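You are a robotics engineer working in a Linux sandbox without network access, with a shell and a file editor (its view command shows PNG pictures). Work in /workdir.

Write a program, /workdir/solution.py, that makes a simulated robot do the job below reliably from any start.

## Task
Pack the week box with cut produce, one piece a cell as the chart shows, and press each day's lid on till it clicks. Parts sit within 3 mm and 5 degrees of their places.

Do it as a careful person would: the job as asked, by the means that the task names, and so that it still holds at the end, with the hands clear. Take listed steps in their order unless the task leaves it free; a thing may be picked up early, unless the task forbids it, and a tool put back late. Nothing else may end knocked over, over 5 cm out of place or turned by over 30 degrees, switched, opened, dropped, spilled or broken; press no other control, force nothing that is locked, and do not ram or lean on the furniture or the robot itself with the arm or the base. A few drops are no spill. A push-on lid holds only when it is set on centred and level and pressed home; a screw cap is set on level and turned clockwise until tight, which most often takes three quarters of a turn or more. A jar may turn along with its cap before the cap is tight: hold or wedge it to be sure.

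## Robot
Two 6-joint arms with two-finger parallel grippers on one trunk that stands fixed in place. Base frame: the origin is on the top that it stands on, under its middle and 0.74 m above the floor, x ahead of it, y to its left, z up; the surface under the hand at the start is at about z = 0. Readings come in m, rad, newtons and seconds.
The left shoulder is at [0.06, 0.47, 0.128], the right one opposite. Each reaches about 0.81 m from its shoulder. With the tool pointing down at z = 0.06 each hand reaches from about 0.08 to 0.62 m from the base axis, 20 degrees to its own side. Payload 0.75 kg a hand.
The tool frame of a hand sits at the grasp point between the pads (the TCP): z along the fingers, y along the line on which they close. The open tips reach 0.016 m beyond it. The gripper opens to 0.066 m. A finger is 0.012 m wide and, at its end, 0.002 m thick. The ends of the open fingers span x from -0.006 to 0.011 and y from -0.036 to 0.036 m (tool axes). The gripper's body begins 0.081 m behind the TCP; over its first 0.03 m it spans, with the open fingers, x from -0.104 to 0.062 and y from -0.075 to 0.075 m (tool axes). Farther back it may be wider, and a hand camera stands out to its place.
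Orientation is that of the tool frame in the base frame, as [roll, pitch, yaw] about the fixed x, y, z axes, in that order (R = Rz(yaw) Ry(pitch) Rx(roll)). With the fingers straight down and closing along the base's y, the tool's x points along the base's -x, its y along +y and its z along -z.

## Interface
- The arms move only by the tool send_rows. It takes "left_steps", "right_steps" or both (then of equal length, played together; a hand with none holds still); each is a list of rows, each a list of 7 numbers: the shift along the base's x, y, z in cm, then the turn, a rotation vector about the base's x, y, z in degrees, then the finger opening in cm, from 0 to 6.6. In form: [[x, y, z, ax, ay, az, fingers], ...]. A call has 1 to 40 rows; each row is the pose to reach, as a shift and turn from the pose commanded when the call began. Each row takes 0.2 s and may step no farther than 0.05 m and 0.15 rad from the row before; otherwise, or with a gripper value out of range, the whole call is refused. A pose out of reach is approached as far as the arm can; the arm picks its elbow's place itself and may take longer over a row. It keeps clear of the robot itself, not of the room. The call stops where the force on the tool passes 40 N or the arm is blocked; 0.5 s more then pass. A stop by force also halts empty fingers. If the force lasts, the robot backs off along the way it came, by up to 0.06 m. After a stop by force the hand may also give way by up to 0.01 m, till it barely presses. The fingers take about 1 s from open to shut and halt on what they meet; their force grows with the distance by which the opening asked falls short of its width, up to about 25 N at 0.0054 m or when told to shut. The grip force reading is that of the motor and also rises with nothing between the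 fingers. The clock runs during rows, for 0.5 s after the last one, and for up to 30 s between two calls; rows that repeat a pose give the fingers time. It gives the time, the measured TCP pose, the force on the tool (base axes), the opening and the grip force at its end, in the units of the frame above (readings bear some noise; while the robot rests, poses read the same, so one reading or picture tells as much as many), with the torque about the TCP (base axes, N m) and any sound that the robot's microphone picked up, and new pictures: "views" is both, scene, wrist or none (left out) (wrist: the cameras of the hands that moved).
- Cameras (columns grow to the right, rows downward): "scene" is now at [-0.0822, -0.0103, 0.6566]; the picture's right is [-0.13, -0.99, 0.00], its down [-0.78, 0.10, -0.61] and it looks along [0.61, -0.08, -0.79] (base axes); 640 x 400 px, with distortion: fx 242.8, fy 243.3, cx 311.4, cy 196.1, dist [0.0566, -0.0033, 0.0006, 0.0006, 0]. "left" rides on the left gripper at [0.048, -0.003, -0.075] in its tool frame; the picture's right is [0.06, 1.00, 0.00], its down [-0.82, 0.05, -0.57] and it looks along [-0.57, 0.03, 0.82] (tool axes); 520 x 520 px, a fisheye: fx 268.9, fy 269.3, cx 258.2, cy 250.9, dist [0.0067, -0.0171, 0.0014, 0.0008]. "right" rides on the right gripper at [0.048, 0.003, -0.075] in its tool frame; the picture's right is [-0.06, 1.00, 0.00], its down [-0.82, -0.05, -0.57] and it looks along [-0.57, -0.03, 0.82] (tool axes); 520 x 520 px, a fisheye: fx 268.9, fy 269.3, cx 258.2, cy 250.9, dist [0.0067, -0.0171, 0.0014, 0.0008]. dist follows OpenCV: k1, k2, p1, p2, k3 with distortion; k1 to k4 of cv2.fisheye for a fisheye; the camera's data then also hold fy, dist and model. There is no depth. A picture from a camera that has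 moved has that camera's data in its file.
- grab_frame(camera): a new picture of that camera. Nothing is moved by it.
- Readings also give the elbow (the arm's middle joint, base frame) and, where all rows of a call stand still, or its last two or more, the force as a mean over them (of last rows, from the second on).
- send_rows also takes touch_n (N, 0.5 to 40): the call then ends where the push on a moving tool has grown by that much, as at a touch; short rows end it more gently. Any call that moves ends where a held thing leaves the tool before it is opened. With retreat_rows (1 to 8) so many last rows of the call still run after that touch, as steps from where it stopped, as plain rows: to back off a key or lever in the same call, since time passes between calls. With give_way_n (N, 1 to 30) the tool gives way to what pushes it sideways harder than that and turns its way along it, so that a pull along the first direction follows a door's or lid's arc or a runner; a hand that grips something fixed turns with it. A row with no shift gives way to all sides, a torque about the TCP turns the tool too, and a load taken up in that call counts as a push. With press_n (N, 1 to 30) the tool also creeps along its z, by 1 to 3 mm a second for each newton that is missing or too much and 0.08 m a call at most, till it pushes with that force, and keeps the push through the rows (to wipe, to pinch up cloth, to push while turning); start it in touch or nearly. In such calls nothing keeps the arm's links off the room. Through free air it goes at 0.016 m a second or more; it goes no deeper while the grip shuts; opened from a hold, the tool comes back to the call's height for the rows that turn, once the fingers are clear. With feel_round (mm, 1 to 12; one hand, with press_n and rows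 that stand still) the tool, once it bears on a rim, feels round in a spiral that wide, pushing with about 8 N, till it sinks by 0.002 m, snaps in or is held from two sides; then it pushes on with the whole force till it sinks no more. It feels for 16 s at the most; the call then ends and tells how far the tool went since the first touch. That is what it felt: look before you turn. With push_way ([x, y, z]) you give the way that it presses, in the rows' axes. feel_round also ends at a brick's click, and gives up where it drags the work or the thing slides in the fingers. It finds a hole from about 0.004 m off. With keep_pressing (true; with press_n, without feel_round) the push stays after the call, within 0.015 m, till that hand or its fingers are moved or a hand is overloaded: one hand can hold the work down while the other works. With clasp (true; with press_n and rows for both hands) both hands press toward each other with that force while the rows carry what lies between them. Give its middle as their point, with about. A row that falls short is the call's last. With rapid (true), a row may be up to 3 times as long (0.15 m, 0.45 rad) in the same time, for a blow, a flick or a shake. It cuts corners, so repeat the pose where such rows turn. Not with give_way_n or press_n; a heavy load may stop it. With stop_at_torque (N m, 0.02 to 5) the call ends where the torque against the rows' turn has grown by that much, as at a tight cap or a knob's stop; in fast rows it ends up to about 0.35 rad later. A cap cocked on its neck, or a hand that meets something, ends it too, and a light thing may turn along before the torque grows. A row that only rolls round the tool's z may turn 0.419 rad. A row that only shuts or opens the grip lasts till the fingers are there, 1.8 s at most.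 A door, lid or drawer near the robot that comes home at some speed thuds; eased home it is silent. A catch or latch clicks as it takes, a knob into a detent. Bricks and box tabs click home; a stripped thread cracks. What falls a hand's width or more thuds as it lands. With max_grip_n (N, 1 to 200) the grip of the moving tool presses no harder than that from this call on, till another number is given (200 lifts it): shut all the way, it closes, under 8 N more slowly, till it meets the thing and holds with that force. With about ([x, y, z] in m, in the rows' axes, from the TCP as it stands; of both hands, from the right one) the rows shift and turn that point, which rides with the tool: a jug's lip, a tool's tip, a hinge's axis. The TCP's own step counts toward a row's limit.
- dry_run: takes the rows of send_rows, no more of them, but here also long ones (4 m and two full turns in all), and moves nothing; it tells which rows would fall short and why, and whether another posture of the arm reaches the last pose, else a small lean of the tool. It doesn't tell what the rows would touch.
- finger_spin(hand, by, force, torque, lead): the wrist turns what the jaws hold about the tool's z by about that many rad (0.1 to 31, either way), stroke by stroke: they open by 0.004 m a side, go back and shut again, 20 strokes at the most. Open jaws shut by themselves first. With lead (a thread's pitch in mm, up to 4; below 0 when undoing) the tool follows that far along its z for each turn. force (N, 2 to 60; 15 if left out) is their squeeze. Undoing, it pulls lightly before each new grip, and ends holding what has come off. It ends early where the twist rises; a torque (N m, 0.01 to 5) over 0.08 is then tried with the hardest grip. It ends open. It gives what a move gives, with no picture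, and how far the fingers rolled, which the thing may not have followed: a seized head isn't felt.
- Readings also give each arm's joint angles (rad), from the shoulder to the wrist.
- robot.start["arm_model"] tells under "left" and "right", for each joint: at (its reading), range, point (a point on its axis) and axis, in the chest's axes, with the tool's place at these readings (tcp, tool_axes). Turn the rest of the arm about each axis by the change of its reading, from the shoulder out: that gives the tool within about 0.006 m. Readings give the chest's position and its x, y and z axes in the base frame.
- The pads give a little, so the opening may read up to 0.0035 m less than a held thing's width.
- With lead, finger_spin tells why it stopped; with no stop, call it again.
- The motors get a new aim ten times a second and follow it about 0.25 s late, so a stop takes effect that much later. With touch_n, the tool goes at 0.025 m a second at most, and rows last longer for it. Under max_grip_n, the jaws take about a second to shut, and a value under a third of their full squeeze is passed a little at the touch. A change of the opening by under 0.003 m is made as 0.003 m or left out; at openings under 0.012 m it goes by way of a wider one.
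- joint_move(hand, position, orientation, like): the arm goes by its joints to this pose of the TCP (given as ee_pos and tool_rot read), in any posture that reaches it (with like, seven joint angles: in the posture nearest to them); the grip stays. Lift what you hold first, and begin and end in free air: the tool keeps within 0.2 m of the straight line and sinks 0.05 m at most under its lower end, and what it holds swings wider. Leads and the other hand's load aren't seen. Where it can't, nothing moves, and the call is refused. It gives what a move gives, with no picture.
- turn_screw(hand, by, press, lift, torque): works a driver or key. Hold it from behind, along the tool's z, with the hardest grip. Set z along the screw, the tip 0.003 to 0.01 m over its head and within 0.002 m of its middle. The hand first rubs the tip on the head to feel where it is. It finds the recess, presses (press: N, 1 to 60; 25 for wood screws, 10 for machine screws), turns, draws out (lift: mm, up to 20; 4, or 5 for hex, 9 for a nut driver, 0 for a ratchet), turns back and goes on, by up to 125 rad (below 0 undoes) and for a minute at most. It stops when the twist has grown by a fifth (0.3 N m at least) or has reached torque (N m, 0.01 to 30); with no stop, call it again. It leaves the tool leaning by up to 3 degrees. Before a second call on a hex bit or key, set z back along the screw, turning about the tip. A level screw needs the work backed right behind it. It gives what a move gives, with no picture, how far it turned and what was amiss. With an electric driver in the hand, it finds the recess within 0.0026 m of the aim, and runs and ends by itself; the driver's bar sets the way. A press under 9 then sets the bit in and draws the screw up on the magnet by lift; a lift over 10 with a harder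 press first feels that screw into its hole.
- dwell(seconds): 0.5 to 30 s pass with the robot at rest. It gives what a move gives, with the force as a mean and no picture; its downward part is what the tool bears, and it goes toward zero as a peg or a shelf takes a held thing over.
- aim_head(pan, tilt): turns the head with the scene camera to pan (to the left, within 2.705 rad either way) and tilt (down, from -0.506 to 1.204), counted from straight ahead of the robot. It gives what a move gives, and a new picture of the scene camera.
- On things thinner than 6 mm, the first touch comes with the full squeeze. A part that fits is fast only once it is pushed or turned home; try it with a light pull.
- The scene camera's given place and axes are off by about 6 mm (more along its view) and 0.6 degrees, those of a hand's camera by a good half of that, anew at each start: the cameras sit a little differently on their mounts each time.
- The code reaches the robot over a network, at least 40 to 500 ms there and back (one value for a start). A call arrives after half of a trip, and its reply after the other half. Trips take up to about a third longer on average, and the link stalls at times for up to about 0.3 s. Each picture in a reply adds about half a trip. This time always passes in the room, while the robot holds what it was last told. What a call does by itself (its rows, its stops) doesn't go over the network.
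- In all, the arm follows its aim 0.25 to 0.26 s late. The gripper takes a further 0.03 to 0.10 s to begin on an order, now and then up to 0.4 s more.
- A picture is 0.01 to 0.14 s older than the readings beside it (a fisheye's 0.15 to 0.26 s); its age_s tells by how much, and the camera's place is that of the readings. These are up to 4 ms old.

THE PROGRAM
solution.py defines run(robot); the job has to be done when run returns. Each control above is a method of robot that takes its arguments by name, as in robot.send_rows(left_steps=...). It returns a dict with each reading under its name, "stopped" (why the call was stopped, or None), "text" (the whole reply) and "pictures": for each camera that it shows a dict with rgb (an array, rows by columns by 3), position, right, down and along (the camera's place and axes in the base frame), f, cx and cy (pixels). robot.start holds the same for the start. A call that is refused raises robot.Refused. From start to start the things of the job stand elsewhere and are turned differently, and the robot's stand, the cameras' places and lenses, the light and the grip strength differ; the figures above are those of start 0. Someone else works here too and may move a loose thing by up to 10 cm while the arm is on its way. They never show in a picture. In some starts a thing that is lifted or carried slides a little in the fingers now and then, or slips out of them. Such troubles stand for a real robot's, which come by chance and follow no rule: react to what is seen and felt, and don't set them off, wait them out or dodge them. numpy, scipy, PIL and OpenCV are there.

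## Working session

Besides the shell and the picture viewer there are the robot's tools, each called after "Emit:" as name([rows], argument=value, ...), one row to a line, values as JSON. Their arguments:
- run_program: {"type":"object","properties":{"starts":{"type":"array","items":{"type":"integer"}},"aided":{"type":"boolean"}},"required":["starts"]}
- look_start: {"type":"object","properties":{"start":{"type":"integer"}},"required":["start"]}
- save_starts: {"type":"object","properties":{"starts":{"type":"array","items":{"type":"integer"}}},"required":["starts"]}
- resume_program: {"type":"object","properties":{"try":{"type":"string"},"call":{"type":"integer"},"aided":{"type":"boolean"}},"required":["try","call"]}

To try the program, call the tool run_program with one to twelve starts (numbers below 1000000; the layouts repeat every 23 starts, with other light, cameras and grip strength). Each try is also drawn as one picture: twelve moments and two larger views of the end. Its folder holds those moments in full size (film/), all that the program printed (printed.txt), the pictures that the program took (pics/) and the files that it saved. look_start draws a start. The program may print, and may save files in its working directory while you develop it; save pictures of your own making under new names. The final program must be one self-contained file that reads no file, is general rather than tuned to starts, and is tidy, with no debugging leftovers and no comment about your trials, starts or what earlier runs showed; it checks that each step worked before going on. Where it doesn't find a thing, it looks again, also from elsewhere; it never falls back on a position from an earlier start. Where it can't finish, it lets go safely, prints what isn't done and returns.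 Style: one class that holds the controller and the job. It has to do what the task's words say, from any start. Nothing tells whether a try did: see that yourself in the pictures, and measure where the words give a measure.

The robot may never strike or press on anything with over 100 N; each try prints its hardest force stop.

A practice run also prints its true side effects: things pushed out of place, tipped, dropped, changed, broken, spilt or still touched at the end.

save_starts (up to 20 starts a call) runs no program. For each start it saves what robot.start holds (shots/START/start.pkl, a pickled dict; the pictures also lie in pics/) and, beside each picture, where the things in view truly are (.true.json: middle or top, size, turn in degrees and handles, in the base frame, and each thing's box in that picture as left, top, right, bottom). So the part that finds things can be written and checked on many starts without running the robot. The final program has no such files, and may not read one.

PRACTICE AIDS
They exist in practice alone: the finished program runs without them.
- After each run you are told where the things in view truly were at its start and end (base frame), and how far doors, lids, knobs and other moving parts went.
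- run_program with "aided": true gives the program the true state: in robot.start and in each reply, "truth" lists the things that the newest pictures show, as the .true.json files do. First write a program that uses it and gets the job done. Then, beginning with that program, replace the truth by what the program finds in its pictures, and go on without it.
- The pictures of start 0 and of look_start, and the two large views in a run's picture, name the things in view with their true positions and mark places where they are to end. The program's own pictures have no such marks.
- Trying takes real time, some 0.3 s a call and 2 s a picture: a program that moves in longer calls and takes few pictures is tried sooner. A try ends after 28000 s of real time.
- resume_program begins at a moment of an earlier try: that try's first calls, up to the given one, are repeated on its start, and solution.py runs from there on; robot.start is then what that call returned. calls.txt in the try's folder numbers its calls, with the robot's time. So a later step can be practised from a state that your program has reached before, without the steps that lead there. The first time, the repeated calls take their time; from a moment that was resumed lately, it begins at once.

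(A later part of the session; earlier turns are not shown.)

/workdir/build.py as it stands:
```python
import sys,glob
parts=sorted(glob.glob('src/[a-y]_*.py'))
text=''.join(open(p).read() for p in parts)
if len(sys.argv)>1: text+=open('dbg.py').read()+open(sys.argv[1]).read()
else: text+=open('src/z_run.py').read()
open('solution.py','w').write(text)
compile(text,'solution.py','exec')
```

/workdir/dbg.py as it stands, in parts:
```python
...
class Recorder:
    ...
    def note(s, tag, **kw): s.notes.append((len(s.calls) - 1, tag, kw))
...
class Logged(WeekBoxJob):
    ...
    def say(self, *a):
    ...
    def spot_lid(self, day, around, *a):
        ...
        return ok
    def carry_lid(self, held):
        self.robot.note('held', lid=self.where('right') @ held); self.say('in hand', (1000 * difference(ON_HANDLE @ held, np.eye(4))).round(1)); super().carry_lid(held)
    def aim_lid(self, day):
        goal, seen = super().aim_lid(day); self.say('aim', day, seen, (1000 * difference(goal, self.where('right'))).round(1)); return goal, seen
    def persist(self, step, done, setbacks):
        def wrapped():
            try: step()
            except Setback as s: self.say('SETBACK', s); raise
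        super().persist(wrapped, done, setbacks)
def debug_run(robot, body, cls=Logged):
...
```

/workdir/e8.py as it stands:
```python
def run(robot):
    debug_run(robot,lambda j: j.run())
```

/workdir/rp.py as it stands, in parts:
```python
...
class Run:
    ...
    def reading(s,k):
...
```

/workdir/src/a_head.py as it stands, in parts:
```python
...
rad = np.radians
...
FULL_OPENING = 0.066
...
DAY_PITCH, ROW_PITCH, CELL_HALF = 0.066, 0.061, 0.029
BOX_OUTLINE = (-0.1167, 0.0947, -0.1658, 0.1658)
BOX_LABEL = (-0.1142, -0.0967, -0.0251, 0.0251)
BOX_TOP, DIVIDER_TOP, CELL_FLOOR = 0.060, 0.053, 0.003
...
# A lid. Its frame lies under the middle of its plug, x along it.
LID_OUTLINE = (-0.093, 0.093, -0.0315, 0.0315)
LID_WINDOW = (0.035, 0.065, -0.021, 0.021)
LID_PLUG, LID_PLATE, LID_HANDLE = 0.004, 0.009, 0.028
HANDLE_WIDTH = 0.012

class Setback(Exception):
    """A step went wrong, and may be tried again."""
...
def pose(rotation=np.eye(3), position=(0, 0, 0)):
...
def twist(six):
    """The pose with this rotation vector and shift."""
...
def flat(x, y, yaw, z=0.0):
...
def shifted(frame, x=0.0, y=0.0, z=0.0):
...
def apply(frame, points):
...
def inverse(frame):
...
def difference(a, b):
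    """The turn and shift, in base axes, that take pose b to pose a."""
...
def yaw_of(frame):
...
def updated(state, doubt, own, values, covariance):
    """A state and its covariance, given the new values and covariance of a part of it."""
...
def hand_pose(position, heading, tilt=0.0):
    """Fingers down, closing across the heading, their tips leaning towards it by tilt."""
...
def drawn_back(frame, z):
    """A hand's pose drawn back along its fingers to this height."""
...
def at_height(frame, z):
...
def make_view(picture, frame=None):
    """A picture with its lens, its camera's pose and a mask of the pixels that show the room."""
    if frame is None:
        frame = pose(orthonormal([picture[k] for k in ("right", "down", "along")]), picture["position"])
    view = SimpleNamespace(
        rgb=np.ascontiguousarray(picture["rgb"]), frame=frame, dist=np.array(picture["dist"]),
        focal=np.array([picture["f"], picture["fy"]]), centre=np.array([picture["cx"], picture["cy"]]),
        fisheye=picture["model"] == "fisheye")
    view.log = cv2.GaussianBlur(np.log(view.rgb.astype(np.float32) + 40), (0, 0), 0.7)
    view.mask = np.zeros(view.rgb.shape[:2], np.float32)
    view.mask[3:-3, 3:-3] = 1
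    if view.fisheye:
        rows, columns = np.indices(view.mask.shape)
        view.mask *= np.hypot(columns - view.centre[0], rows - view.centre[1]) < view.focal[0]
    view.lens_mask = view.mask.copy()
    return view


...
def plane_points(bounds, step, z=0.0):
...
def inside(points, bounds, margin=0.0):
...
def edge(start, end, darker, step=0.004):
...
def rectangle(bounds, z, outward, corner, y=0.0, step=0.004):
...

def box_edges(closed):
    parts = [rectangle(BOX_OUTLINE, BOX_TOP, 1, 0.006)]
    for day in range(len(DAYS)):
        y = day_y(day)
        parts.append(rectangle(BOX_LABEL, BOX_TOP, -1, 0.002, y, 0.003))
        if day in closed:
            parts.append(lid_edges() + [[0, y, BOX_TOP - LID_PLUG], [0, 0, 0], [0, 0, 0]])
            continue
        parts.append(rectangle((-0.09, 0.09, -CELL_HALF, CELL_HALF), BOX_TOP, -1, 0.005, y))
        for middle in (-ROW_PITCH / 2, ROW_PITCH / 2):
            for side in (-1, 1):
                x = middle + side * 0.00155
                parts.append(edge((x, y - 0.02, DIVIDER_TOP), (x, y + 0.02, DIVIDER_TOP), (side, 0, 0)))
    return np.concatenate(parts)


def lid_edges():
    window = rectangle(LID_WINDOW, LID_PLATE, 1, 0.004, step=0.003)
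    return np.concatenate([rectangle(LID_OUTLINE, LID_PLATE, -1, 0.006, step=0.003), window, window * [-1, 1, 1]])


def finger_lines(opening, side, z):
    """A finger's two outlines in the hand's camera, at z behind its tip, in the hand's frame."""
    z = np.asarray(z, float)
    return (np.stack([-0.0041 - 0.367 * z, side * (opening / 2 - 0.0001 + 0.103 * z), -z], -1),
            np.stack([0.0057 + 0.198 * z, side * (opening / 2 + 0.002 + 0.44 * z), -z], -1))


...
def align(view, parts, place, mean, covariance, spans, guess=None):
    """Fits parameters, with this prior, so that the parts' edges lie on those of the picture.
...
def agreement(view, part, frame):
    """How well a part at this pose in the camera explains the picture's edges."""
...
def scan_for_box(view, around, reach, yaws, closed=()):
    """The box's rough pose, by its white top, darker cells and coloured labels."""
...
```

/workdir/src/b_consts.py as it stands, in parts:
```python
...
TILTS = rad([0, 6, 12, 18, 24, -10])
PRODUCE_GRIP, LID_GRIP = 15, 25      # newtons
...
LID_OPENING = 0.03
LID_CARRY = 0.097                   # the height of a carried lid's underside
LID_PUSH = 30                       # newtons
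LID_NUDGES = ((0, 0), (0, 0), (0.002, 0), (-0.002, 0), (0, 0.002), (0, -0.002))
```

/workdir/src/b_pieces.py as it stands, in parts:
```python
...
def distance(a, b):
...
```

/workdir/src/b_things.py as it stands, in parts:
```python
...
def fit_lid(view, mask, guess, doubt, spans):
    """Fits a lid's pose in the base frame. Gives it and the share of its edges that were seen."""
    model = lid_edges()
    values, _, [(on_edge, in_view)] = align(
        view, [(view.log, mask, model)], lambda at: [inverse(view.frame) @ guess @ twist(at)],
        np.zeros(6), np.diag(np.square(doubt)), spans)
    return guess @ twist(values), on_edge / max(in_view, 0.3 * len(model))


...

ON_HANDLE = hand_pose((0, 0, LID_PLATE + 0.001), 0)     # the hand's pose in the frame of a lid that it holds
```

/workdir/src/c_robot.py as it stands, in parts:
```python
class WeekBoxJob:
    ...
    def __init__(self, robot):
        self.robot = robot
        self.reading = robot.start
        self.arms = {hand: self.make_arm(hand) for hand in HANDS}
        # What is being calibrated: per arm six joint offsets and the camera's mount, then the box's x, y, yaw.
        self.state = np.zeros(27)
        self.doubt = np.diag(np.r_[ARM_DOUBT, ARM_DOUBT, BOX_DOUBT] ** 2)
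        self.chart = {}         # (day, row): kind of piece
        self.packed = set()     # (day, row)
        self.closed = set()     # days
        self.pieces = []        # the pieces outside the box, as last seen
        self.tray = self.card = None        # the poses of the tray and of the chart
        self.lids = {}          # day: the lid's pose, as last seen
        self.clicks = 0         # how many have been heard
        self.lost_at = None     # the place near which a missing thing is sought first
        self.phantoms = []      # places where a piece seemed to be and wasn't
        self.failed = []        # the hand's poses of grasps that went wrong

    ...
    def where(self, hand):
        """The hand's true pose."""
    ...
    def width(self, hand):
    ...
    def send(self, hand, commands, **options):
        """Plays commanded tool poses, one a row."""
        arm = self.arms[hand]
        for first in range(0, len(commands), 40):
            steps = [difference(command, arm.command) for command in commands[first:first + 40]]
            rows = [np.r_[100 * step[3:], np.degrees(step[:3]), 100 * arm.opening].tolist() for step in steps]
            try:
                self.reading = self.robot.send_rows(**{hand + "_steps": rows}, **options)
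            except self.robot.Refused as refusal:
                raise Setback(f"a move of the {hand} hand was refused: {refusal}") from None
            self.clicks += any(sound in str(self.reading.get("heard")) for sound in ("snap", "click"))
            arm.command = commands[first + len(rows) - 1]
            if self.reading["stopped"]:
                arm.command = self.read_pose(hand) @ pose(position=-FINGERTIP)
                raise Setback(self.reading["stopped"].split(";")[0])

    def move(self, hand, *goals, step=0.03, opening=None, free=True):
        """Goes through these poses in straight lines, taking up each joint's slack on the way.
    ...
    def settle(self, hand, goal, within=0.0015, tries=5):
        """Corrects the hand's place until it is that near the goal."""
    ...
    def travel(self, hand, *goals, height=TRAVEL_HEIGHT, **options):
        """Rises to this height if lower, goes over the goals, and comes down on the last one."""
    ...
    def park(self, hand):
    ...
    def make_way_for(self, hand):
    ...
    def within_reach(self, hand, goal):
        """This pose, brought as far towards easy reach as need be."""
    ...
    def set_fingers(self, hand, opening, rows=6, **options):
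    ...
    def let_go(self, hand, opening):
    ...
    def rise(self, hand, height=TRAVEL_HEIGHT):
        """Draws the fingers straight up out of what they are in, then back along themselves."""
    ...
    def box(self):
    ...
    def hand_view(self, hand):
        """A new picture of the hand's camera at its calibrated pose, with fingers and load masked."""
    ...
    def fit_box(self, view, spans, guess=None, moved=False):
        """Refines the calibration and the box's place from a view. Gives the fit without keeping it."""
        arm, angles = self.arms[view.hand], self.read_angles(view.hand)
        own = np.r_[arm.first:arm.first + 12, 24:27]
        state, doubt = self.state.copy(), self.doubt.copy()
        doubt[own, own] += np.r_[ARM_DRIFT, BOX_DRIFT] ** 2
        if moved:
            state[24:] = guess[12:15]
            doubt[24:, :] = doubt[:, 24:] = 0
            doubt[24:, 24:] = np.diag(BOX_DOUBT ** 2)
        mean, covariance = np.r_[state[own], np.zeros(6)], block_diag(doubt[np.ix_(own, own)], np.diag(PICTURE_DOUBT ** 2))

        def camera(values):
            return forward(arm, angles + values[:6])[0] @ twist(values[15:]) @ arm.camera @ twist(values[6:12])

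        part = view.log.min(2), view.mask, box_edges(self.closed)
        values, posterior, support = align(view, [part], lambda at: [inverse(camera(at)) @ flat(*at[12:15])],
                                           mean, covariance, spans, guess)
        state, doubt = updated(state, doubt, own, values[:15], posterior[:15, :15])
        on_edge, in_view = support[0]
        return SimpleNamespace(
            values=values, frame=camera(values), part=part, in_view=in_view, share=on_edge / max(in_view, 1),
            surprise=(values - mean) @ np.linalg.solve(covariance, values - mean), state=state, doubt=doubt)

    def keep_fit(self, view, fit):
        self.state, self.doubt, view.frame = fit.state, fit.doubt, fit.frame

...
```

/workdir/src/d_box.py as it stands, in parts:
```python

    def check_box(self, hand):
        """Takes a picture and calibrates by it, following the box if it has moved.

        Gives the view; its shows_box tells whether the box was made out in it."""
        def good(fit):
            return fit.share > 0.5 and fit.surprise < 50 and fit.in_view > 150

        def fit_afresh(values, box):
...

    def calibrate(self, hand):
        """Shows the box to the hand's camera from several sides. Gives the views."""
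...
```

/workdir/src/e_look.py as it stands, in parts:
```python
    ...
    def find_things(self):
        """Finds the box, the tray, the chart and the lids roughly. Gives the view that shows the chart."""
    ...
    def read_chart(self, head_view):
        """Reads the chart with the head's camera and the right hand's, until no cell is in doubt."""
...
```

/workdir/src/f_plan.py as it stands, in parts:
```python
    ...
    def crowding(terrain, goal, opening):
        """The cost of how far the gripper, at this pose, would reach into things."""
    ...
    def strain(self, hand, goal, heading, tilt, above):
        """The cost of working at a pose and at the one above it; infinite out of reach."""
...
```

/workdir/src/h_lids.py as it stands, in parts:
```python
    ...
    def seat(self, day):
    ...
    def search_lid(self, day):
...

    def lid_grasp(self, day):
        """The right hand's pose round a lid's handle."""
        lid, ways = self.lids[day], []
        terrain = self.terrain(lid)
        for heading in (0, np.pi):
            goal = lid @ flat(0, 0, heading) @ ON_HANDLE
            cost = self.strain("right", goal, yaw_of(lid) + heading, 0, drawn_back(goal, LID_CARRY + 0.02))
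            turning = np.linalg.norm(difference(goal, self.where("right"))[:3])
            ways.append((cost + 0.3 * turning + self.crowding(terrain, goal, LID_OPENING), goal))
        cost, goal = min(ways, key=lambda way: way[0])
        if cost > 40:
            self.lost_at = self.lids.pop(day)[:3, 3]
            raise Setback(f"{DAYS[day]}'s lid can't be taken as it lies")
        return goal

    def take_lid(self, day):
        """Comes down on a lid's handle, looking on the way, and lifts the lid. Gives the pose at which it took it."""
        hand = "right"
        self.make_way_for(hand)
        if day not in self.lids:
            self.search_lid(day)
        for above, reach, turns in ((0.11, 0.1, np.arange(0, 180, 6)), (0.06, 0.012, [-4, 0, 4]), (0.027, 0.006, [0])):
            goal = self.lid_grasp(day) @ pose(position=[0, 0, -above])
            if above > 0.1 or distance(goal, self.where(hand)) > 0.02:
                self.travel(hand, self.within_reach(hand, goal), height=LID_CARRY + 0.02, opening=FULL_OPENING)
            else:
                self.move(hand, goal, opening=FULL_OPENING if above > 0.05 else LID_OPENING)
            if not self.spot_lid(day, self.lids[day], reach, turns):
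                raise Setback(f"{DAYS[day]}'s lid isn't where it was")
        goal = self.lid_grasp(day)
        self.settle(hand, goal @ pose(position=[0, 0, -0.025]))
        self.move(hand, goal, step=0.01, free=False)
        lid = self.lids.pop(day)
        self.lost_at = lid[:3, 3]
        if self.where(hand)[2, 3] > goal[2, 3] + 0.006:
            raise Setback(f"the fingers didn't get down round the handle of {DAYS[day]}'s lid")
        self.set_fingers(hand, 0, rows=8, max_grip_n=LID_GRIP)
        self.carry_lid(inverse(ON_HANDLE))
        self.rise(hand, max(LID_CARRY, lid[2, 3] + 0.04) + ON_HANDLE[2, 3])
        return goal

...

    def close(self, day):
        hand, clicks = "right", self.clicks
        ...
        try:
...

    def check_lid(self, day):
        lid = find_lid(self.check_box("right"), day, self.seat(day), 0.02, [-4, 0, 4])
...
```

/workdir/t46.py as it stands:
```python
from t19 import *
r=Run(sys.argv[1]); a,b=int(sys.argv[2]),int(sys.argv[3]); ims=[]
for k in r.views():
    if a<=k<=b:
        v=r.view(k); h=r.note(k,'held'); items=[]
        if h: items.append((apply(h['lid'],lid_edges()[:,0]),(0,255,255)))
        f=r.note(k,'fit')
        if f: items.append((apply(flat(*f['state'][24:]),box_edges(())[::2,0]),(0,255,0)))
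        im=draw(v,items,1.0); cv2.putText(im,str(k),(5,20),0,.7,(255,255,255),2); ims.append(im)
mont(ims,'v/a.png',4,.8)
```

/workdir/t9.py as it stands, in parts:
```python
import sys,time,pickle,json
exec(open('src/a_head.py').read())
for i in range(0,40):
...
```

```bash
cd /workdir && cat > ed.py <<'E'
def sub(path, old, new):
    path='/workdir/'+path; s=open(path).read(); assert s.count(old)==1,(path,s.count(old),old); open(path,'w').write(s.replace(old,new))
def between(path, start, end, new):
    path='/workdir/'+path; s=open(path).read(); a=s.index(start); b=s.index(end,a) if end else len(s); open(path,'w').write(s[:a]+new+s[b:])
E
python3 - <<'E'
from ed import *
between('src/a_head.py','LID_OUTLINE =','HANDLE_WIDTH','''LID_OUTLINE = (-0.0944, 0.0944, -0.0323, 0.0323)
LID_WINDOW = (0.0357, 0.066, -0.0212, 0.0212)
LID_PLUG, LID_PLATE = 0.0054, 0.0074
''')
between('src/a_head.py','def box_edges','def lid_edges','''def box_edges(closed):
    outline = rectangle(BOX_OUTLINE, BOX_TOP, 1, 0.006)
    for day in closed:
        outline = outline[~inside(outline[:, 0] - [0, day_y(day), 0], LID_OUTLINE, 0.004)]
    parts = [outline] + [rectangle(BOX_LABEL, BOX_TOP, -1, 0.002, day_y(day), 0.003) for day in range(len(DAYS))]
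    for y in (day_y(day) for day in range(len(DAYS)) if day not in closed):
        parts.append(rectangle((-0.09, 0.09, -CELL_HALF, CELL_HALF), BOX_TOP, -1, 0.005, y))
        for middle in (-ROW_PITCH / 2, ROW_PITCH / 2):
            for side in (-1, 1):
                x = middle + side * 0.00155
                parts.append(edge((x, y - 0.02, DIVIDER_TOP), (x, y + 0.02, DIVIDER_TOP), (side, 0, 0)))
    return np.concatenate(parts)


''')
between('src/a_head.py','def lid_edges','def finger_lines','''def lid_edges(y=0.0, z=0.0):
    window = rectangle(LID_WINDOW, LID_PLATE + z, 1, 0.004, y, 0.003)
    return np.concatenate([rectangle(LID_OUTLINE, LID_PLATE + z, -1, 0.006, y), window, window * [-1, 1, 1]])


''')
sub('src/a_head.py','''    view.mask = np.zeros(view.rgb''','''    view.chroma = 1.5 * (view.log - view.log.mean(2, keepdims=True))
    view.mask = np.zeros(view.rgb''')
sub('src/b_things.py','[(view.log, mask, model)]','[(view.chroma, mask, model)]')
between('src/c_robot.py','        part = view.log.min(2)','    def keep_fit','''        parts = [(view.log.min(2), view.mask, box_edges(self.closed))]
        if self.closed:
            parts.append((view.chroma, view.mask, np.concatenate([lid_edges(day_y(day), BOX_TOP - LID_PLUG) for day in self.closed])))
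        values, posterior, support = align(view, parts, lambda at: [inverse(camera(at)) @ flat(*at[12:15])] * len(parts),
                                           mean, covariance, spans, guess)
        state, doubt = updated(state, doubt, own, values[:15], posterior[:15, :15])
        on_edge, in_view = np.sum(support, axis=0)
        return SimpleNamespace(
            values=values, frame=camera(values), parts=parts, in_view=in_view, share=on_edge / max(in_view, 1),
            surprise=(values - mean) @ np.linalg.solve(covariance, values - mean), state=state, doubt=doubt)

''')
between('src/d_box.py','    def check_box','    def calibrate','''    def check_box(self, hand, follow=True):
        """Takes a picture and calibrates by it, following the box if it has moved.

        Gives the view; its shows_box tells whether the box was made out in it."""
        def good(fit):
            return fit.share > 0.5 and fit.surprise < 50 and fit.in_view > (150 if follow else 100)

        def fit_afresh(values, box):
            return self.fit_box(view, (10, 7, 5, 3, 2, 1.5), np.r_[values[:12], box[:2, 3], yaw_of(box), values[15:]], True)

        view = self.hand_view(hand)
        fit = first = self.fit_box(view, (6, 4, 3, 2, 1.5))
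        if follow and fit.in_view > 150:
            if not good(fit):
                _, seen = scan_for_box(view, self.box, (0.12, 0.12), rad(np.arange(-30, 31, 3)), self.closed)
                fit = fit_afresh(np.r_[self.state[self.arms[hand].first:][:12], np.zeros(9)], seen)
            for _ in range(3):      # the cells repeat, so a fit may be a whole cell off
                boxes = [flat(*fit.values[12:15]) @ flat(rows * ROW_PITCH, days * DAY_PITCH, 0)
                         for rows, days in ((0, 0), (1, 0), (-1, 0), (0, 1), (0, -1))]
                scores = [sum(agreement(view, part, inverse(fit.frame) @ box) for part in fit.parts) for box in boxes]
                if max(scores) < scores[0] + 25:
                    break
                fit = fit_afresh(fit.values, boxes[np.argmax(scores)])
        if fit is not first:
            unmoved = self.fit_box(view, (4, 3, 2, 1.5), fit.values)
            if good(unmoved) and unmoved.share > 0.9 * fit.share:
                fit = unmoved
        view.shows_box = good(fit)
        if view.shows_box:
            self.keep_fit(view, fit)
        return view

''')
between('src/h_lids.py','    def aim_lid','    def close(','''    def aim_lid(self, day, follow):
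        """Looks at the box and at the lid in the fingers. Gives the hand's pose that would seat the lid."""
        view = self.check_box("right", follow)
        hand_frame = view.frame @ inverse(view.mount)
        fits = [fit_lid(view, view.open_mask, hand_frame @ inverse(ON_HANDLE) @ twist([0, pitch, 0, slid, 0, 0]),
                        (0.008, 0.08, 0.02, 0.008, 0.002, 0.005), (8, 5, 3, 2, 1.5))
                for pitch, slid in ((0, 0), (0, -0.012), (0, 0.012), (-0.2, 0), (0.2, 0))]
        lid, share = max(fits, key=lambda fit: fit[1])
        if share < 0.55:
            raise Setback(f"{DAYS[day]}'s lid isn't seen in the fingers")
        self.carry_lid(inverse(hand_frame) @ lid)
        return self.seat(day) @ inverse(lid) @ hand_frame, view.shows_box

    def set_lid_on(self, day, nudge):
        """Lowers the lid on to its column, centred and level."""
        hand = "right"
        for _ in range(4):
            goal, seen = self.aim_lid(day, follow=True)
            if seen and distance(goal, self.where(hand)) < 0.012:
                break
            self.move(hand, self.within_reach(hand, shifted(goal, z=0.06 if seen else 0.1)))
        else:
            raise Setback("the box isn't seen under the lid")
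        self.move(hand, shifted(goal, z=0.009), step=0.012)
        for _ in range(3):
            goal = shifted(self.aim_lid(day, follow=False)[0], *nudge)
            self.settle(hand, shifted(goal, z=0.008), within=0.001, tries=3)
            self.move(hand, goal, step=0.004, free=False)
            if distance(goal, self.where(hand)) < 0.0012:
                break
            self.move(hand, shifted(goal, z=0.008), step=0.004)

    def press_lid(self, day):
        """Carries the lid to its column and presses it on until it clicks."""
        hand, arm, clicks = "right", self.arms["right"], self.clicks
        way = [at_height(self.seat(day), LID_CARRY + 0.015) @ ON_HANDLE]
        if apply(inverse(self.box), self.where(hand)[:3, 3])[1] < BOX_OUTLINE[2] - 0.05:
            way.insert(0, self.box @ flat(0, BOX_OUTLINE[2] - 0.05, 0, LID_CARRY) @ ON_HANDLE)
        self.travel(hand, *way, height=LID_CARRY)
        for nudge in LID_NUDGES:
            self.set_lid_on(day, nudge)
            for _ in range(8):
                if self.clicks > clicks or self.reading[hand + "_contact_force"][2] > LID_PUSH:
                    break
                self.send(hand, [shifted(arm.command, z=-depth) for depth in (0.002, 0.004, 0.005, 0.005)])
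            self.move(hand, self.where(hand), free=False)
            if self.clicks > clicks:
                return
            self.move(hand, shifted(self.where(hand), z=0.05), step=0.012)
        raise Setback(f"{DAYS[day]}'s lid doesn't click")

''')
sub('dbg.py','''    def aim_lid(self, day):
        goal, seen = super().aim_lid(day)''','''    def aim_lid(self, day, follow):
        goal, seen = super().aim_lid(day, follow)''')
sub('dbg.py','''    def persist(''','''    def set_lid_on(self, day, nudge):
        super().set_lid_on(day, nudge); self.say('set on', day, nudge); self.aim_lid(day, False)
    def persist(''')
E
cat > e6.py <<'E'
def run(robot):
    def body(j):
        hv=j.find_things(); j.calibrate('right'); j.read_chart(hv); j.lost_at=j.box[:3,3]
        for day in range(5):
            globals()['LID_NUDGES']=([(.002,0),(0,.002),(-.003,0),(0,-.003),(.004,0)][day],(0,0),(0,0))
            j.persist(lambda: j.close(day), lambda: day in j.closed, 3)
        j.park('right')
    debug_run(robot,body)
E
python3 build.py e6.py
```

```text
(no output)
```

Emit:
run_program(starts=[3,14], aided=true)

```text
start 3: the program ran to its end; ended at 316 s after 194 calls; force stops 0; side effects: none; picture: runs/015_start3/film.png
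truly, at the start (base frame, m): week box middle [0.329, -0.162, 0.03], turned -89.0 degrees; kale floret middle [0.5, 0.261, 0.023], turned -84.0 degrees; cucumber round middle [0.435, 0.26, 0.024], turned -67.0 degrees; apple wedge middle [0.243, 0.256, 0.018], turned -66.0 degrees; carrot stub middle [0.372, 0.256, 0.019], turned -88.0 degrees; apple wedge middle [0.245, 0.183, 0.018], turned -107.0 degrees; pineapple cube middle [0.309, 0.254, 0.025], turned -88.0 degrees; pineapple cube middle [0.31, 0.183, 0.025], turned -65.0 degrees; kale floret middle [0.502, 0.19, 0.023], turned -90.0 degrees; cucumber round middle [0.438, 0.188, 0.024], turned -102.0 degrees; apple wedge middle [0.249, 0.111, 0.018], turned -107.0 degrees; carrot stub middle [0.373, 0.186, 0.019], turned -110.0 degrees; kale floret middle [0.503, 0.116, 0.023], turned -106.0 degrees; cucumber round middle [0.438, 0.115, 0.024], turned -69.0 degrees; pineapple cube middle [0.309, 0.115, 0.025], turned -104.0 degrees; carrot stub middle [0.375, 0.116, 0.019], turned -69.0 degrees
truly, at the end (base frame, m): week box middle [0.331, -0.16, 0.03], turned -90.0 degrees; kale floret middle [0.5, 0.261, 0.023], turned -84.0 degrees; cucumber round middle [0.435, 0.26, 0.024], turned -67.0 degrees; apple wedge middle [0.243, 0.256, 0.018], turned -66.0 degrees; carrot stub middle [0.372, 0.256, 0.019], turned -88.0 degrees; apple wedge middle [0.245, 0.183, 0.018], turned -107.0 degrees; pineapple cube middle [0.309, 0.254, 0.025], turned -88.0 degrees; pineapple cube middle [0.31, 0.183, 0.025], turned -65.0 degrees; kale floret middle [0.502, 0.19, 0.023], turned -90.0 degrees; cucumber round middle [0.438, 0.188, 0.024], turned -102.0 degrees; apple wedge middle [0.249, 0.111, 0.018], turned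 -107.0 degrees; carrot stub middle [0.373, 0.186, 0.019], turned -110.0 degrees; kale floret middle [0.503, 0.116, 0.023], turned -106.0 degrees; cucumber round middle [0.438, 0.115, 0.024], turned -69.0 degrees; pineapple cube middle [0.309, 0.115, 0.025], turned -104.0 degrees; carrot stub middle [0.375, 0.116, 0.019], turned -69.0 degrees
0 5 316.0 195

start 14: the program ran to its end; ended at 285 s after 173 calls; force stops 0; side effects: none; picture: runs/015_start14/film.png
truly, at the start (base frame, m): week box middle [0.292, -0.148, 0.03], turned -81.0 degrees; kale floret middle [0.484, 0.261, 0.023], turned -82.0 degrees; cucumber round middle [0.419, 0.258, 0.024], turned -66.0 degrees; apple wedge middle [0.227, 0.248, 0.018], turned -65.0 degrees; carrot stub middle [0.356, 0.252, 0.019], turned -87.0 degrees; apple wedge middle [0.231, 0.175, 0.018], turned -105.0 degrees; pineapple cube middle [0.293, 0.249, 0.025], turned -86.0 degrees; pineapple cube middle [0.296, 0.177, 0.025], turned -63.0 degrees; kale floret middle [0.488, 0.19, 0.023], turned -88.0 degrees; cucumber round middle [0.424, 0.186, 0.024], turned -100.0 degrees; apple wedge middle [0.237, 0.103, 0.018], turned -106.0 degrees; carrot stub middle [0.359, 0.182, 0.019], turned -108.0 degrees; kale floret middle [0.491, 0.116, 0.023], turned -105.0 degrees; cucumber round middle [0.426, 0.113, 0.024], turned -67.0 degrees; pineapple cube middle [0.298, 0.109, 0.025], turned -102.0 degrees; carrot stub middle [0.363, 0.112, 0.019], turned -67.0 degrees
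truly, at the end (base frame, m): week box middle [0.291, -0.145, 0.03], turned -81.0 degrees; kale floret middle [0.484, 0.261, 0.023], turned -82.0 degrees; cucumber round middle [0.419, 0.258, 0.024], turned -66.0 degrees; apple wedge middle [0.227, 0.248, 0.018], turned -65.0 degrees; carrot stub middle [0.356, 0.252, 0.019], turned -87.0 degrees; apple wedge middle [0.231, 0.175, 0.018], turned -105.0 degrees; pineapple cube middle [0.293, 0.249, 0.025], turned -86.0 degrees; pineapple cube middle [0.296, 0.177, 0.025], turned -63.0 degrees; kale floret middle [0.488, 0.19, 0.023], turned -88.0 degrees; cucumber round middle [0.424, 0.186, 0.024], turned -100.0 degrees; apple wedge middle [0.237, 0.103, 0.018], turned -106.0 degrees; carrot stub middle [0.359, 0.182, 0.019], turned -108.0 degrees; kale floret middle [0.491, 0.116, 0.023], turned -105.0 degrees; cucumber round middle [0.426, 0.113, 0.024], turned -67.0 degrees; pineapple cube middle [0.298, 0.109, 0.025], turned -102.0 degrees; carrot stub middle [0.363, 0.112, 0.019], turned -67.0 degrees
Setback: Friday's lid can't be taken as it lies.
Setback: Friday's lid can't be taken as it lies.
Setback: Friday's lid can't be taken as it lies.
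Setback: Friday's lid can't be taken as it lies.
 1749, in debug_run
    try: body(j)
         ~~~~^^^
  File "solution.py", line 1757, in body
    j.persist(lambda: j.close(day), lambda: day in j.closed, 3)
    ~~~~~~~~~^^^^^^^^^^^^^^^^^^^^^^^^^^^^^^^^^^^^^^^^^^^^^^^^^^
  File "solution.py", line 1745, in persist
    super().persist(wrapped, done, setbacks)
    ~~~~~~~~~~~~~~~^^^^^^^^^^^^^^^^^^^^^^^^^
  File "solution.py", line 1646, in persist
    raise GiveUp(str(setback)) from None
<run_path>.GiveUp: Friday's lid can't be taken as it lies

0 4 284.1 174
```

```bash
cd /workdir && for n in 3 14; do python3 lg.py 015_start$n 0 999 f | grep -E "aim|set on|snap|fit|SETB|spot 4" | grep -v "^[0-9] \|^1[0-9] " | awk '/fit/{f=$3" "$4" "$5; next} {print $0, f; f=""}' | cut -c1-110; echo; done; python3 t46.py 015_start14 160 180
```

```text
29    aim 0 True [ -5.4  -2.6   2.3   0.4  -2.1 -53.5] 0.85 n284 s2
31    aim 0 True [  0.7   1.2   0.8   0.5   0.6 -11.2] 0.86 n144 s1
36    aim 0 True [-4.1 -2.   1.6 -2.9  0.1 -8.4] 0.87 n130 s0
37    set on 0 (0.002, 0) 
38    aim 0 True [-1.6 38.4  4.3 -2.8  0.2 -2.5] 0.86 n130 s0
48    aim 0 True [-29.4  34.4   0.7  -4.3  -0.5 -49.3] 0.85 n246 s2
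50    aim 0 True [ 6.4 -0.3  0.3  0.6  1.9 -8.8] 0.86 n128 s1
53    set on 0 (0, 0) 
54    aim 0 True [-2.6  3.6 -1.   0.1 -0.5 -1.1] 0.71 n119 s1
57 send_rows r 4  t100.5 [0.3368, -0.0278, 0.0843] w11.0 g22.9 [0.3, 1.2, 15.1]  snap 
74    aim 1 True [  1.1  67.3  -2.    2.   -0.3 -43.6] 0.93 n306 s1
76    aim 1 True [-0.3 23.4 -7.2  0.4 -1.3 -5.9] 0.90 n195 s5
80 send_rows r 6  t141.0 [0.3385, -0.0927, 0.0964] w11.0 g20.7 [1.1, -1.1, 7.0]  snap 
82    aim 1 True [  3.5 134.3   2.8   1.1  -0.6  -9.7] 0.85 n207 s13
104    aim 2 True [  8.7  -8.6   0.2   2.5  -0.5 -50.1] 0.95 n356 s3
106    aim 2 True [-5.2  9.1 -8.7  2.7 -1.5 -8. ] 0.77 n222 s3
110    set on 2 (-0.003, 0) 
111    aim 2 True [ -1.  -21.8  -6.5   3.   -0.   -2.1] 0.76 n215 s2
115 send_rows r 4  t194.2 [0.3406, -0.158, 0.0891] w11.0 g21.4 [-5.1, -5.5, 20.6]  snap 
131    aim 3 True [ -2.   -5.   -4.8   0.2  -2.4 -54.5] 0.87 n332 s4
133    aim 3 True [-4.4  4.1 -1.   2.1 -0.6 -8.9] 0.71 n157 s0
135    set on 3 (0, -0.003) 
136    aim 3 True [ 5.3  2.9 -1.  -0.3  3.3 -4.2] 0.81 n155 s3
139 send_rows r 4  t234.0 [0.3395, -0.2238, 0.0823] w11.0 g22.3 [-4.8, -2.2, 24.8]  snap 
146    spot 4 [  2.  -0. -37.  13. -13.  -2.] 0.93 n668 s2
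148    spot 4 [ 0.  1.  0. -1. -0.  0.] 
150    spot 4 [ 3.  1. -0. -0. -0. -0.] 
155    aim 4 True [ -4.7   5.1   2.4   0.3   2.2 -60.9] 0.89 n287 s2
157    aim 4 False [ 0.4 -6.9  6.7  2.   0.8 -8.8] 
162    aim 4 False [ 1.3 23.9 -0.2 -4.7  0.5 -8.2] 
168    aim 4 False [ 0.2 19.1 -0.1 -3.6  0.8 -6.6] 
172    set on 4 (0.004, 0) 
173    aim 4 False [ 1.3 26.4 -2.9 -5.  -0.5 -2.7] 
179    aim 4 True [ -5.6  35.5  -0.6  -6.3   1.1 -52. ] 0.87 n259 s1
181    aim 4 False [-3.2 -0.6 -1.7 -1.5 -0.2 -8.5] 
185    set on 4 (0, 0) 
186    aim 4 False [ 0.6 -3.2 -3.  -0.2 -0.5 -1.8] 
188 send_rows r 4  t306.2 [0.3433, -0.2887, 0.0817] w11.0 g20.7 [-3.6, -3.1, 17.9]  snap 

32    aim 0 True [ -4.5   0.4   0.9   2.8   2.5 -57.1] 0.95 n403 s3
34    aim 0 True [ 2.6  1.  -1.7  2.8  2.5 -4.2] 0.93 n209 s2
40    aim 0 True [-11.9  36.1   0.4  -4.   -2.1  -8. ] 0.94 n235 s1
44    aim 0 True [-3.7  2.2 -2.2 -2.7 -0.8 -7.1] 0.93 n214 s0
47    set on 0 (0.002, 0) 
48    aim 0 True [-2.3  0.6  1.3 -2.9 -0.2 -9.5] 0.93 n225 s0
59    aim 0 True [-27.9  25.9  -2.2  -1.5   0.  -53.1] 0.95 n369 s3
61    aim 0 True [ 1.4 -0.8 -0.4  1.9  1.5 -6.7] 0.94 n209 s1
63    set on 0 (0, 0) 
64    aim 0 True [ 3.5  2.8 -0.2  0.2 -0.1 -1.1] 0.92 n209 s1
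67 send_rows r 4  t116.9 [0.2866, -0.0144, 0.0751] w11.1 g24.4 [-0.1, 0.7, 14.1]  snap 
88    aim 1 True [ 16.1   9.9  -2.8   7.3  -9.9 -40.9] 0.96 n402 s1
90    aim 1 True [ 15.3  -2.7   7.1   4.8  -6.2 -52.5] 0.93 n437 s2
92    aim 1 True [ 11.3 -22.1   6.4   6.5   0.4  -3.2] 0.92 n273 s4
95 send_rows r 5  t164.1 [0.2945, -0.0798, 0.0766] w11.1 g22.9 [-1.0, -2.7, -2.1]  snap 
97    aim 1 True [ 4.5 11.8 -3.5  1.1 -0.9 -3.7] 0.77 n266 s23
101    set on 1 (0, 0.002) 
102    aim 1 True [ 3.4  7.4 -0.5  0.5 -0.7  0.4] 0.89 n258 s11
121    aim 2 True [ 39.9 -28.3  -1.    4.9  -4.3 -52.8] 0.92 n445 s1
123    aim 2 True [ 24.9 -14.7  -1.8   3.5  -2.1  -7.6] 0.86 n301 s1
127    set on 2 (-0.003, 0) 
128    aim 2 True [  7.8 -21.5  -9.7   3.1   0.6  -2.3] 0.86 n277 s1
131 send_rows r 4  t220.1 [0.3056, -0.1433, 0.077] w11.1 g24.5 [-0.5, -3.3, 20.5]  snap 
150    aim 3 True [ 32.6 -34.4  -2.8   3.7  -5.5 -47.6] 0.91 n390 s0
152    aim 3 True [15.7  9.3 -9.3  1.9 -3.4 -5. ] 0.86 n233 s2
154    set on 3 (0, -0.003) 
155    aim 3 True [10.   7.8  1.8 -0.   2.8 -3.7] 0.88 n208 s1
157 send_rows r 4  t263.4 [0.3167, -0.2088, 0.0774] w11.1 g25.4 [-2.2, -1.5, 17.6]  snap 
164    spot 4 [ 4.  0. 44. 16.  1.  1.] 0.92 n780 s1
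164    SETBACK Friday's lid can't be taken as it lies 
167    spot 4 [  -1.   -1. 1617.   -0.   -0.   -0.] 0.98 n417 s7
167    SETBACK Friday's lid can't be taken as it lies 
170    spot 4 [   0.   -1. 1616.   -0.   -0.   -0.] 1.00 n432 s3
170    SETBACK Friday's lid can't be taken as it lies 
173    spot 4 [   0.   -1. 1617.    0.    0.   -0.] 0.99 n432 s1
173    SETBACK Friday's lid can't be taken as it lies 
```

View /workdir/v/a.png

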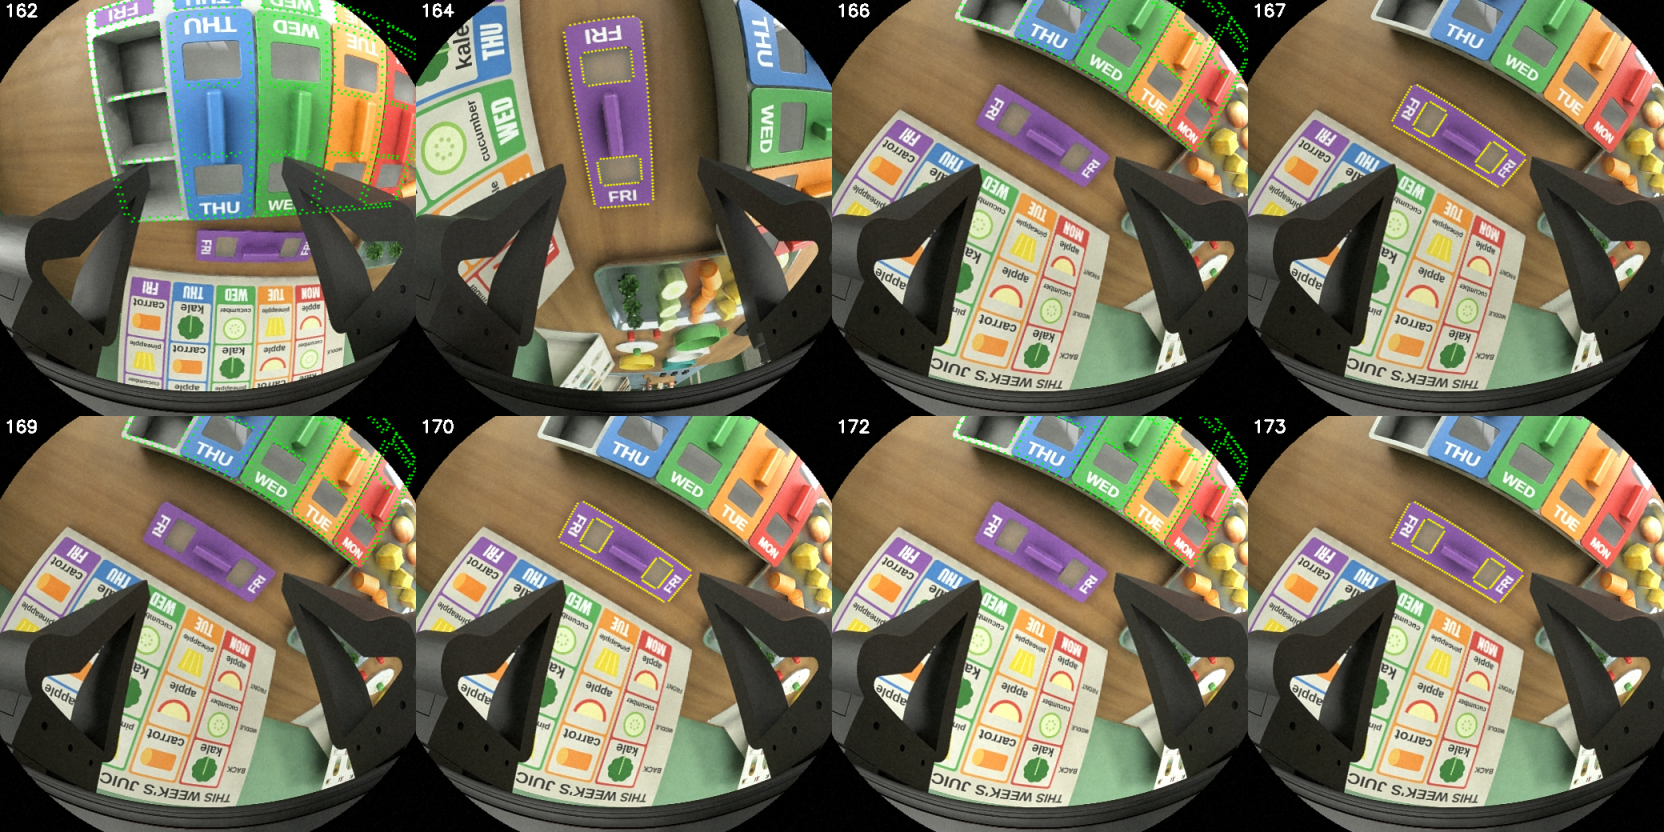

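```bash
cd /workdir && python3 - <<'E'
from ed import *
sub('src/b_things.py','''

ON_HANDLE = hand_pose((0, 0, LID_PLATE + 0.001), 0)     # the hand's pose in the frame of a lid that it holds
''','')
between('src/h_lids.py','    def lid_grasp','    def check_lid','''    def lid_grasp(self, day):
        """The right hand's best pose round a lid's handle: goal in the base frame, grip in that of the lid."""
        hand, lid, seat, ways = "right", self.lids[day], self.seat(day), []
        terrain = self.terrain(lid)
        for turned, tilt in product((0, np.pi), TILTS):
            grip = hand_pose((0, 0, LID_PLATE + 0.001 + 0.006 * abs(tilt)), 0, tilt)
            goal = lid @ flat(0, 0, turned) @ grip
            cost = (self.strain(hand, goal, yaw_of(lid) + turned, tilt, drawn_back(goal, LID_CARRY + 0.012))
                    + self.strain(hand, seat @ grip, yaw_of(seat), tilt, at_height(seat, LID_CARRY) @ grip)
                    + self.crowding(terrain, goal, LID_OPENING)
                    + 0.3 * np.linalg.norm(difference(goal, self.where(hand))[:3]))
            ways.append(SimpleNamespace(day=day, goal=goal, grip=grip, cost=cost))
        best = min(ways, key=lambda way: way.cost)
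        if best.cost > 40:
            self.lost_at = self.lids.pop(day)[:3, 3]
            raise Setback(f"{DAYS[day]}'s lid can't be taken as it lies")
        return best

    def take_lid(self, day):
        """Comes down on a lid's handle, looking on the way, and lifts the lid. Gives the grasp."""
        hand = "right"
        self.make_way_for(hand)
        if day not in self.lids:
            self.search_lid(day)
        for above, reach, turns in ((0.11, 0.1, np.arange(0, 180, 6)), (0.06, 0.012, [-4, 0, 4]), (0.027, 0.006, [0])):
            goal = self.lid_grasp(day).goal @ pose(position=[0, 0, -above])
            if above > 0.1 or np.linalg.norm(difference(goal, self.where(hand))[:3]) > 0.5:
                self.travel(hand, self.within_reach(hand, goal), height=LID_CARRY + 0.012, opening=FULL_OPENING)
            else:
                self.move(hand, goal, opening=FULL_OPENING if above > 0.05 else LID_OPENING)
            if not self.spot_lid(day, self.lids[day], reach, turns):
                raise Setback(f"{DAYS[day]}'s lid isn't where it was")
        grasp = self.lid_grasp(day)
        self.arms[hand].opening = LID_OPENING
        self.settle(hand, grasp.goal @ pose(position=[0, 0, -0.025]))
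        self.lost_at = self.lids.pop(day)[:3, 3]
        self.move(hand, grasp.goal, step=0.01, free=False)
        if self.where(hand)[2, 3] > grasp.goal[2, 3] + 0.006:
            raise Setback(f"the fingers didn't get down round the handle of {DAYS[day]}'s lid")
        self.set_fingers(hand, 0, rows=8, max_grip_n=LID_GRIP)
        self.carry_lid(inverse(grasp.grip))
        self.rise(hand, max(LID_CARRY, self.lost_at[2] + 0.04) + grasp.grip[2, 3])
        return grasp

    def holds_lid(self):
        return self.arms["right"].load is not None and abs(self.width("right") - HANDLE_WIDTH) < 0.0045

    def carry_lid(self, held):
        """Notes the lid's pose in the hand's frame."""
        self.arms["right"].load = apply(held, plane_points((-0.099, 0.099, -0.033, 0.033), 0.066, LID_PLATE).reshape(-1, 3))
        if not self.holds_lid():
            raise Setback("the lid isn't in the fingers")

    def aim_lid(self, grasp, follow):
        """Looks at the box and at the lid in the fingers. Gives the hand's pose that would seat the lid."""
        view = self.check_box("right", follow)
        hand_frame = view.frame @ inverse(view.mount)
        fits = [fit_lid(view, view.open_mask, hand_frame @ inverse(grasp.grip) @ twist([0, pitch, 0, slid, 0, 0]),
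                        (0.008, 0.08, 0.02, 0.008, 0.002, 0.005), (8, 5, 3, 2, 1.5))
                for pitch, slid in ((0, 0), (0, -0.012), (0, 0.012), (-0.2, 0), (0.2, 0))]
        lid, share = max(fits, key=lambda fit: fit[1])
        if share < 0.55:
            raise Setback(f"{DAYS[grasp.day]}'s lid isn't seen in the fingers")
        self.carry_lid(inverse(hand_frame) @ lid)
        return self.seat(grasp.day) @ inverse(lid) @ hand_frame, view.shows_box

    def set_lid_on(self, grasp, nudge):
        """Lowers the lid on to its column, centred and level."""
        hand = "right"
        for _ in range(4):
            goal, seen = self.aim_lid(grasp, follow=True)
            if seen and distance(goal, self.where(hand)) < 0.012:
                break
            self.move(hand, self.within_reach(hand, shifted(goal, z=0.06 if seen else 0.1)))
        else:
            raise Setback("the box isn't seen under the lid")
        for height in (0.012, 0.008, 0.008):
            self.move(hand, shifted(goal, z=height), step=0.012)
            goal = shifted(self.aim_lid(grasp, follow=False)[0], *nudge)
            self.settle(hand, shifted(goal, z=0.009), within=0.001, tries=4)
            if not self.clicked:
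                self.move(hand, goal, step=0.004, free=False)
            if self.clicked or distance(goal, self.where(hand)) < 0.0015:
                return

    def press_lid(self, grasp):
        """Carries the lid to its column and presses it on until it clicks."""
        hand, arm = "right", self.arms["right"]
        way = [self.within_reach(hand, at_height(self.seat(grasp.day), LID_CARRY + 0.015) @ grasp.grip)]
        if apply(inverse(self.box), self.where(hand)[:3, 3])[1] < BOX_OUTLINE[2] - 0.05:
            way.insert(0, self.box @ flat(0, BOX_OUTLINE[2] - 0.05, 0, LID_CARRY) @ grasp.grip)
        self.travel(hand, *way, height=LID_CARRY)
        for nudge in LID_NUDGES:
            self.set_lid_on(grasp, nudge)
            for _ in range(8):
                if self.clicked or self.reading[hand + "_contact_force"][2] > LID_PUSH:
                    break
                self.send(hand, [shifted(arm.command, z=-depth) for depth in (0.002, 0.004, 0.005, 0.005)])
            self.move(hand, self.where(hand), free=False)
            if self.clicked:
                return
            self.move(hand, shifted(self.where(hand), z=0.05), step=0.012)
        raise Setback(f"{DAYS[grasp.day]}'s lid doesn't click")

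    def close(self, day):
        hand = "right"
        grasp = self.take_lid(day)
        self.clicked = False
        try:
            self.press_lid(grasp)
        except Setback:
            self.lost_at = self.where(hand)[:3, 3]
            if not self.clicked:
                if self.holds_lid():
                    self.travel(hand, shifted(grasp.goal, z=0.03), height=LID_CARRY + grasp.grip[2, 3])
                    self.move(hand, grasp.goal, step=0.01, free=False)
                    self.lids[day] = grasp.goal @ inverse(grasp.grip)
                raise
        self.closed.add(day)
        self.let_go(hand, LID_OPENING)
        self.rise(hand, 0.14)
        self.set_fingers(hand, FULL_OPENING, rows=4)
        self.check_lid(day)

''')
sub('src/c_robot.py','''self.clicks = 0         # how many have been heard''','''self.clicked = False    # whether the lid in the fingers has been heard to go home''')
sub('src/c_robot.py','self.clicks += any','self.clicked |= any')
between('dbg.py','    def carry_lid','    def persist','''    def carry_lid(self, held):
        self.robot.note('held', lid=self.where('right') @ held); super().carry_lid(held)
    def aim_lid(self, grasp, follow):
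        goal, seen = super().aim_lid(grasp, follow); self.say('aim', grasp.day, seen, (1000 * difference(goal, self.where('right'))).round(1), 'slid', (1000 * difference(grasp.grip @ inverse(goal) @ self.seat(grasp.day), np.eye(4))).round(0)); return goal, seen
''')
E
python3 build.py e8.py
```

```text
(no output)
```

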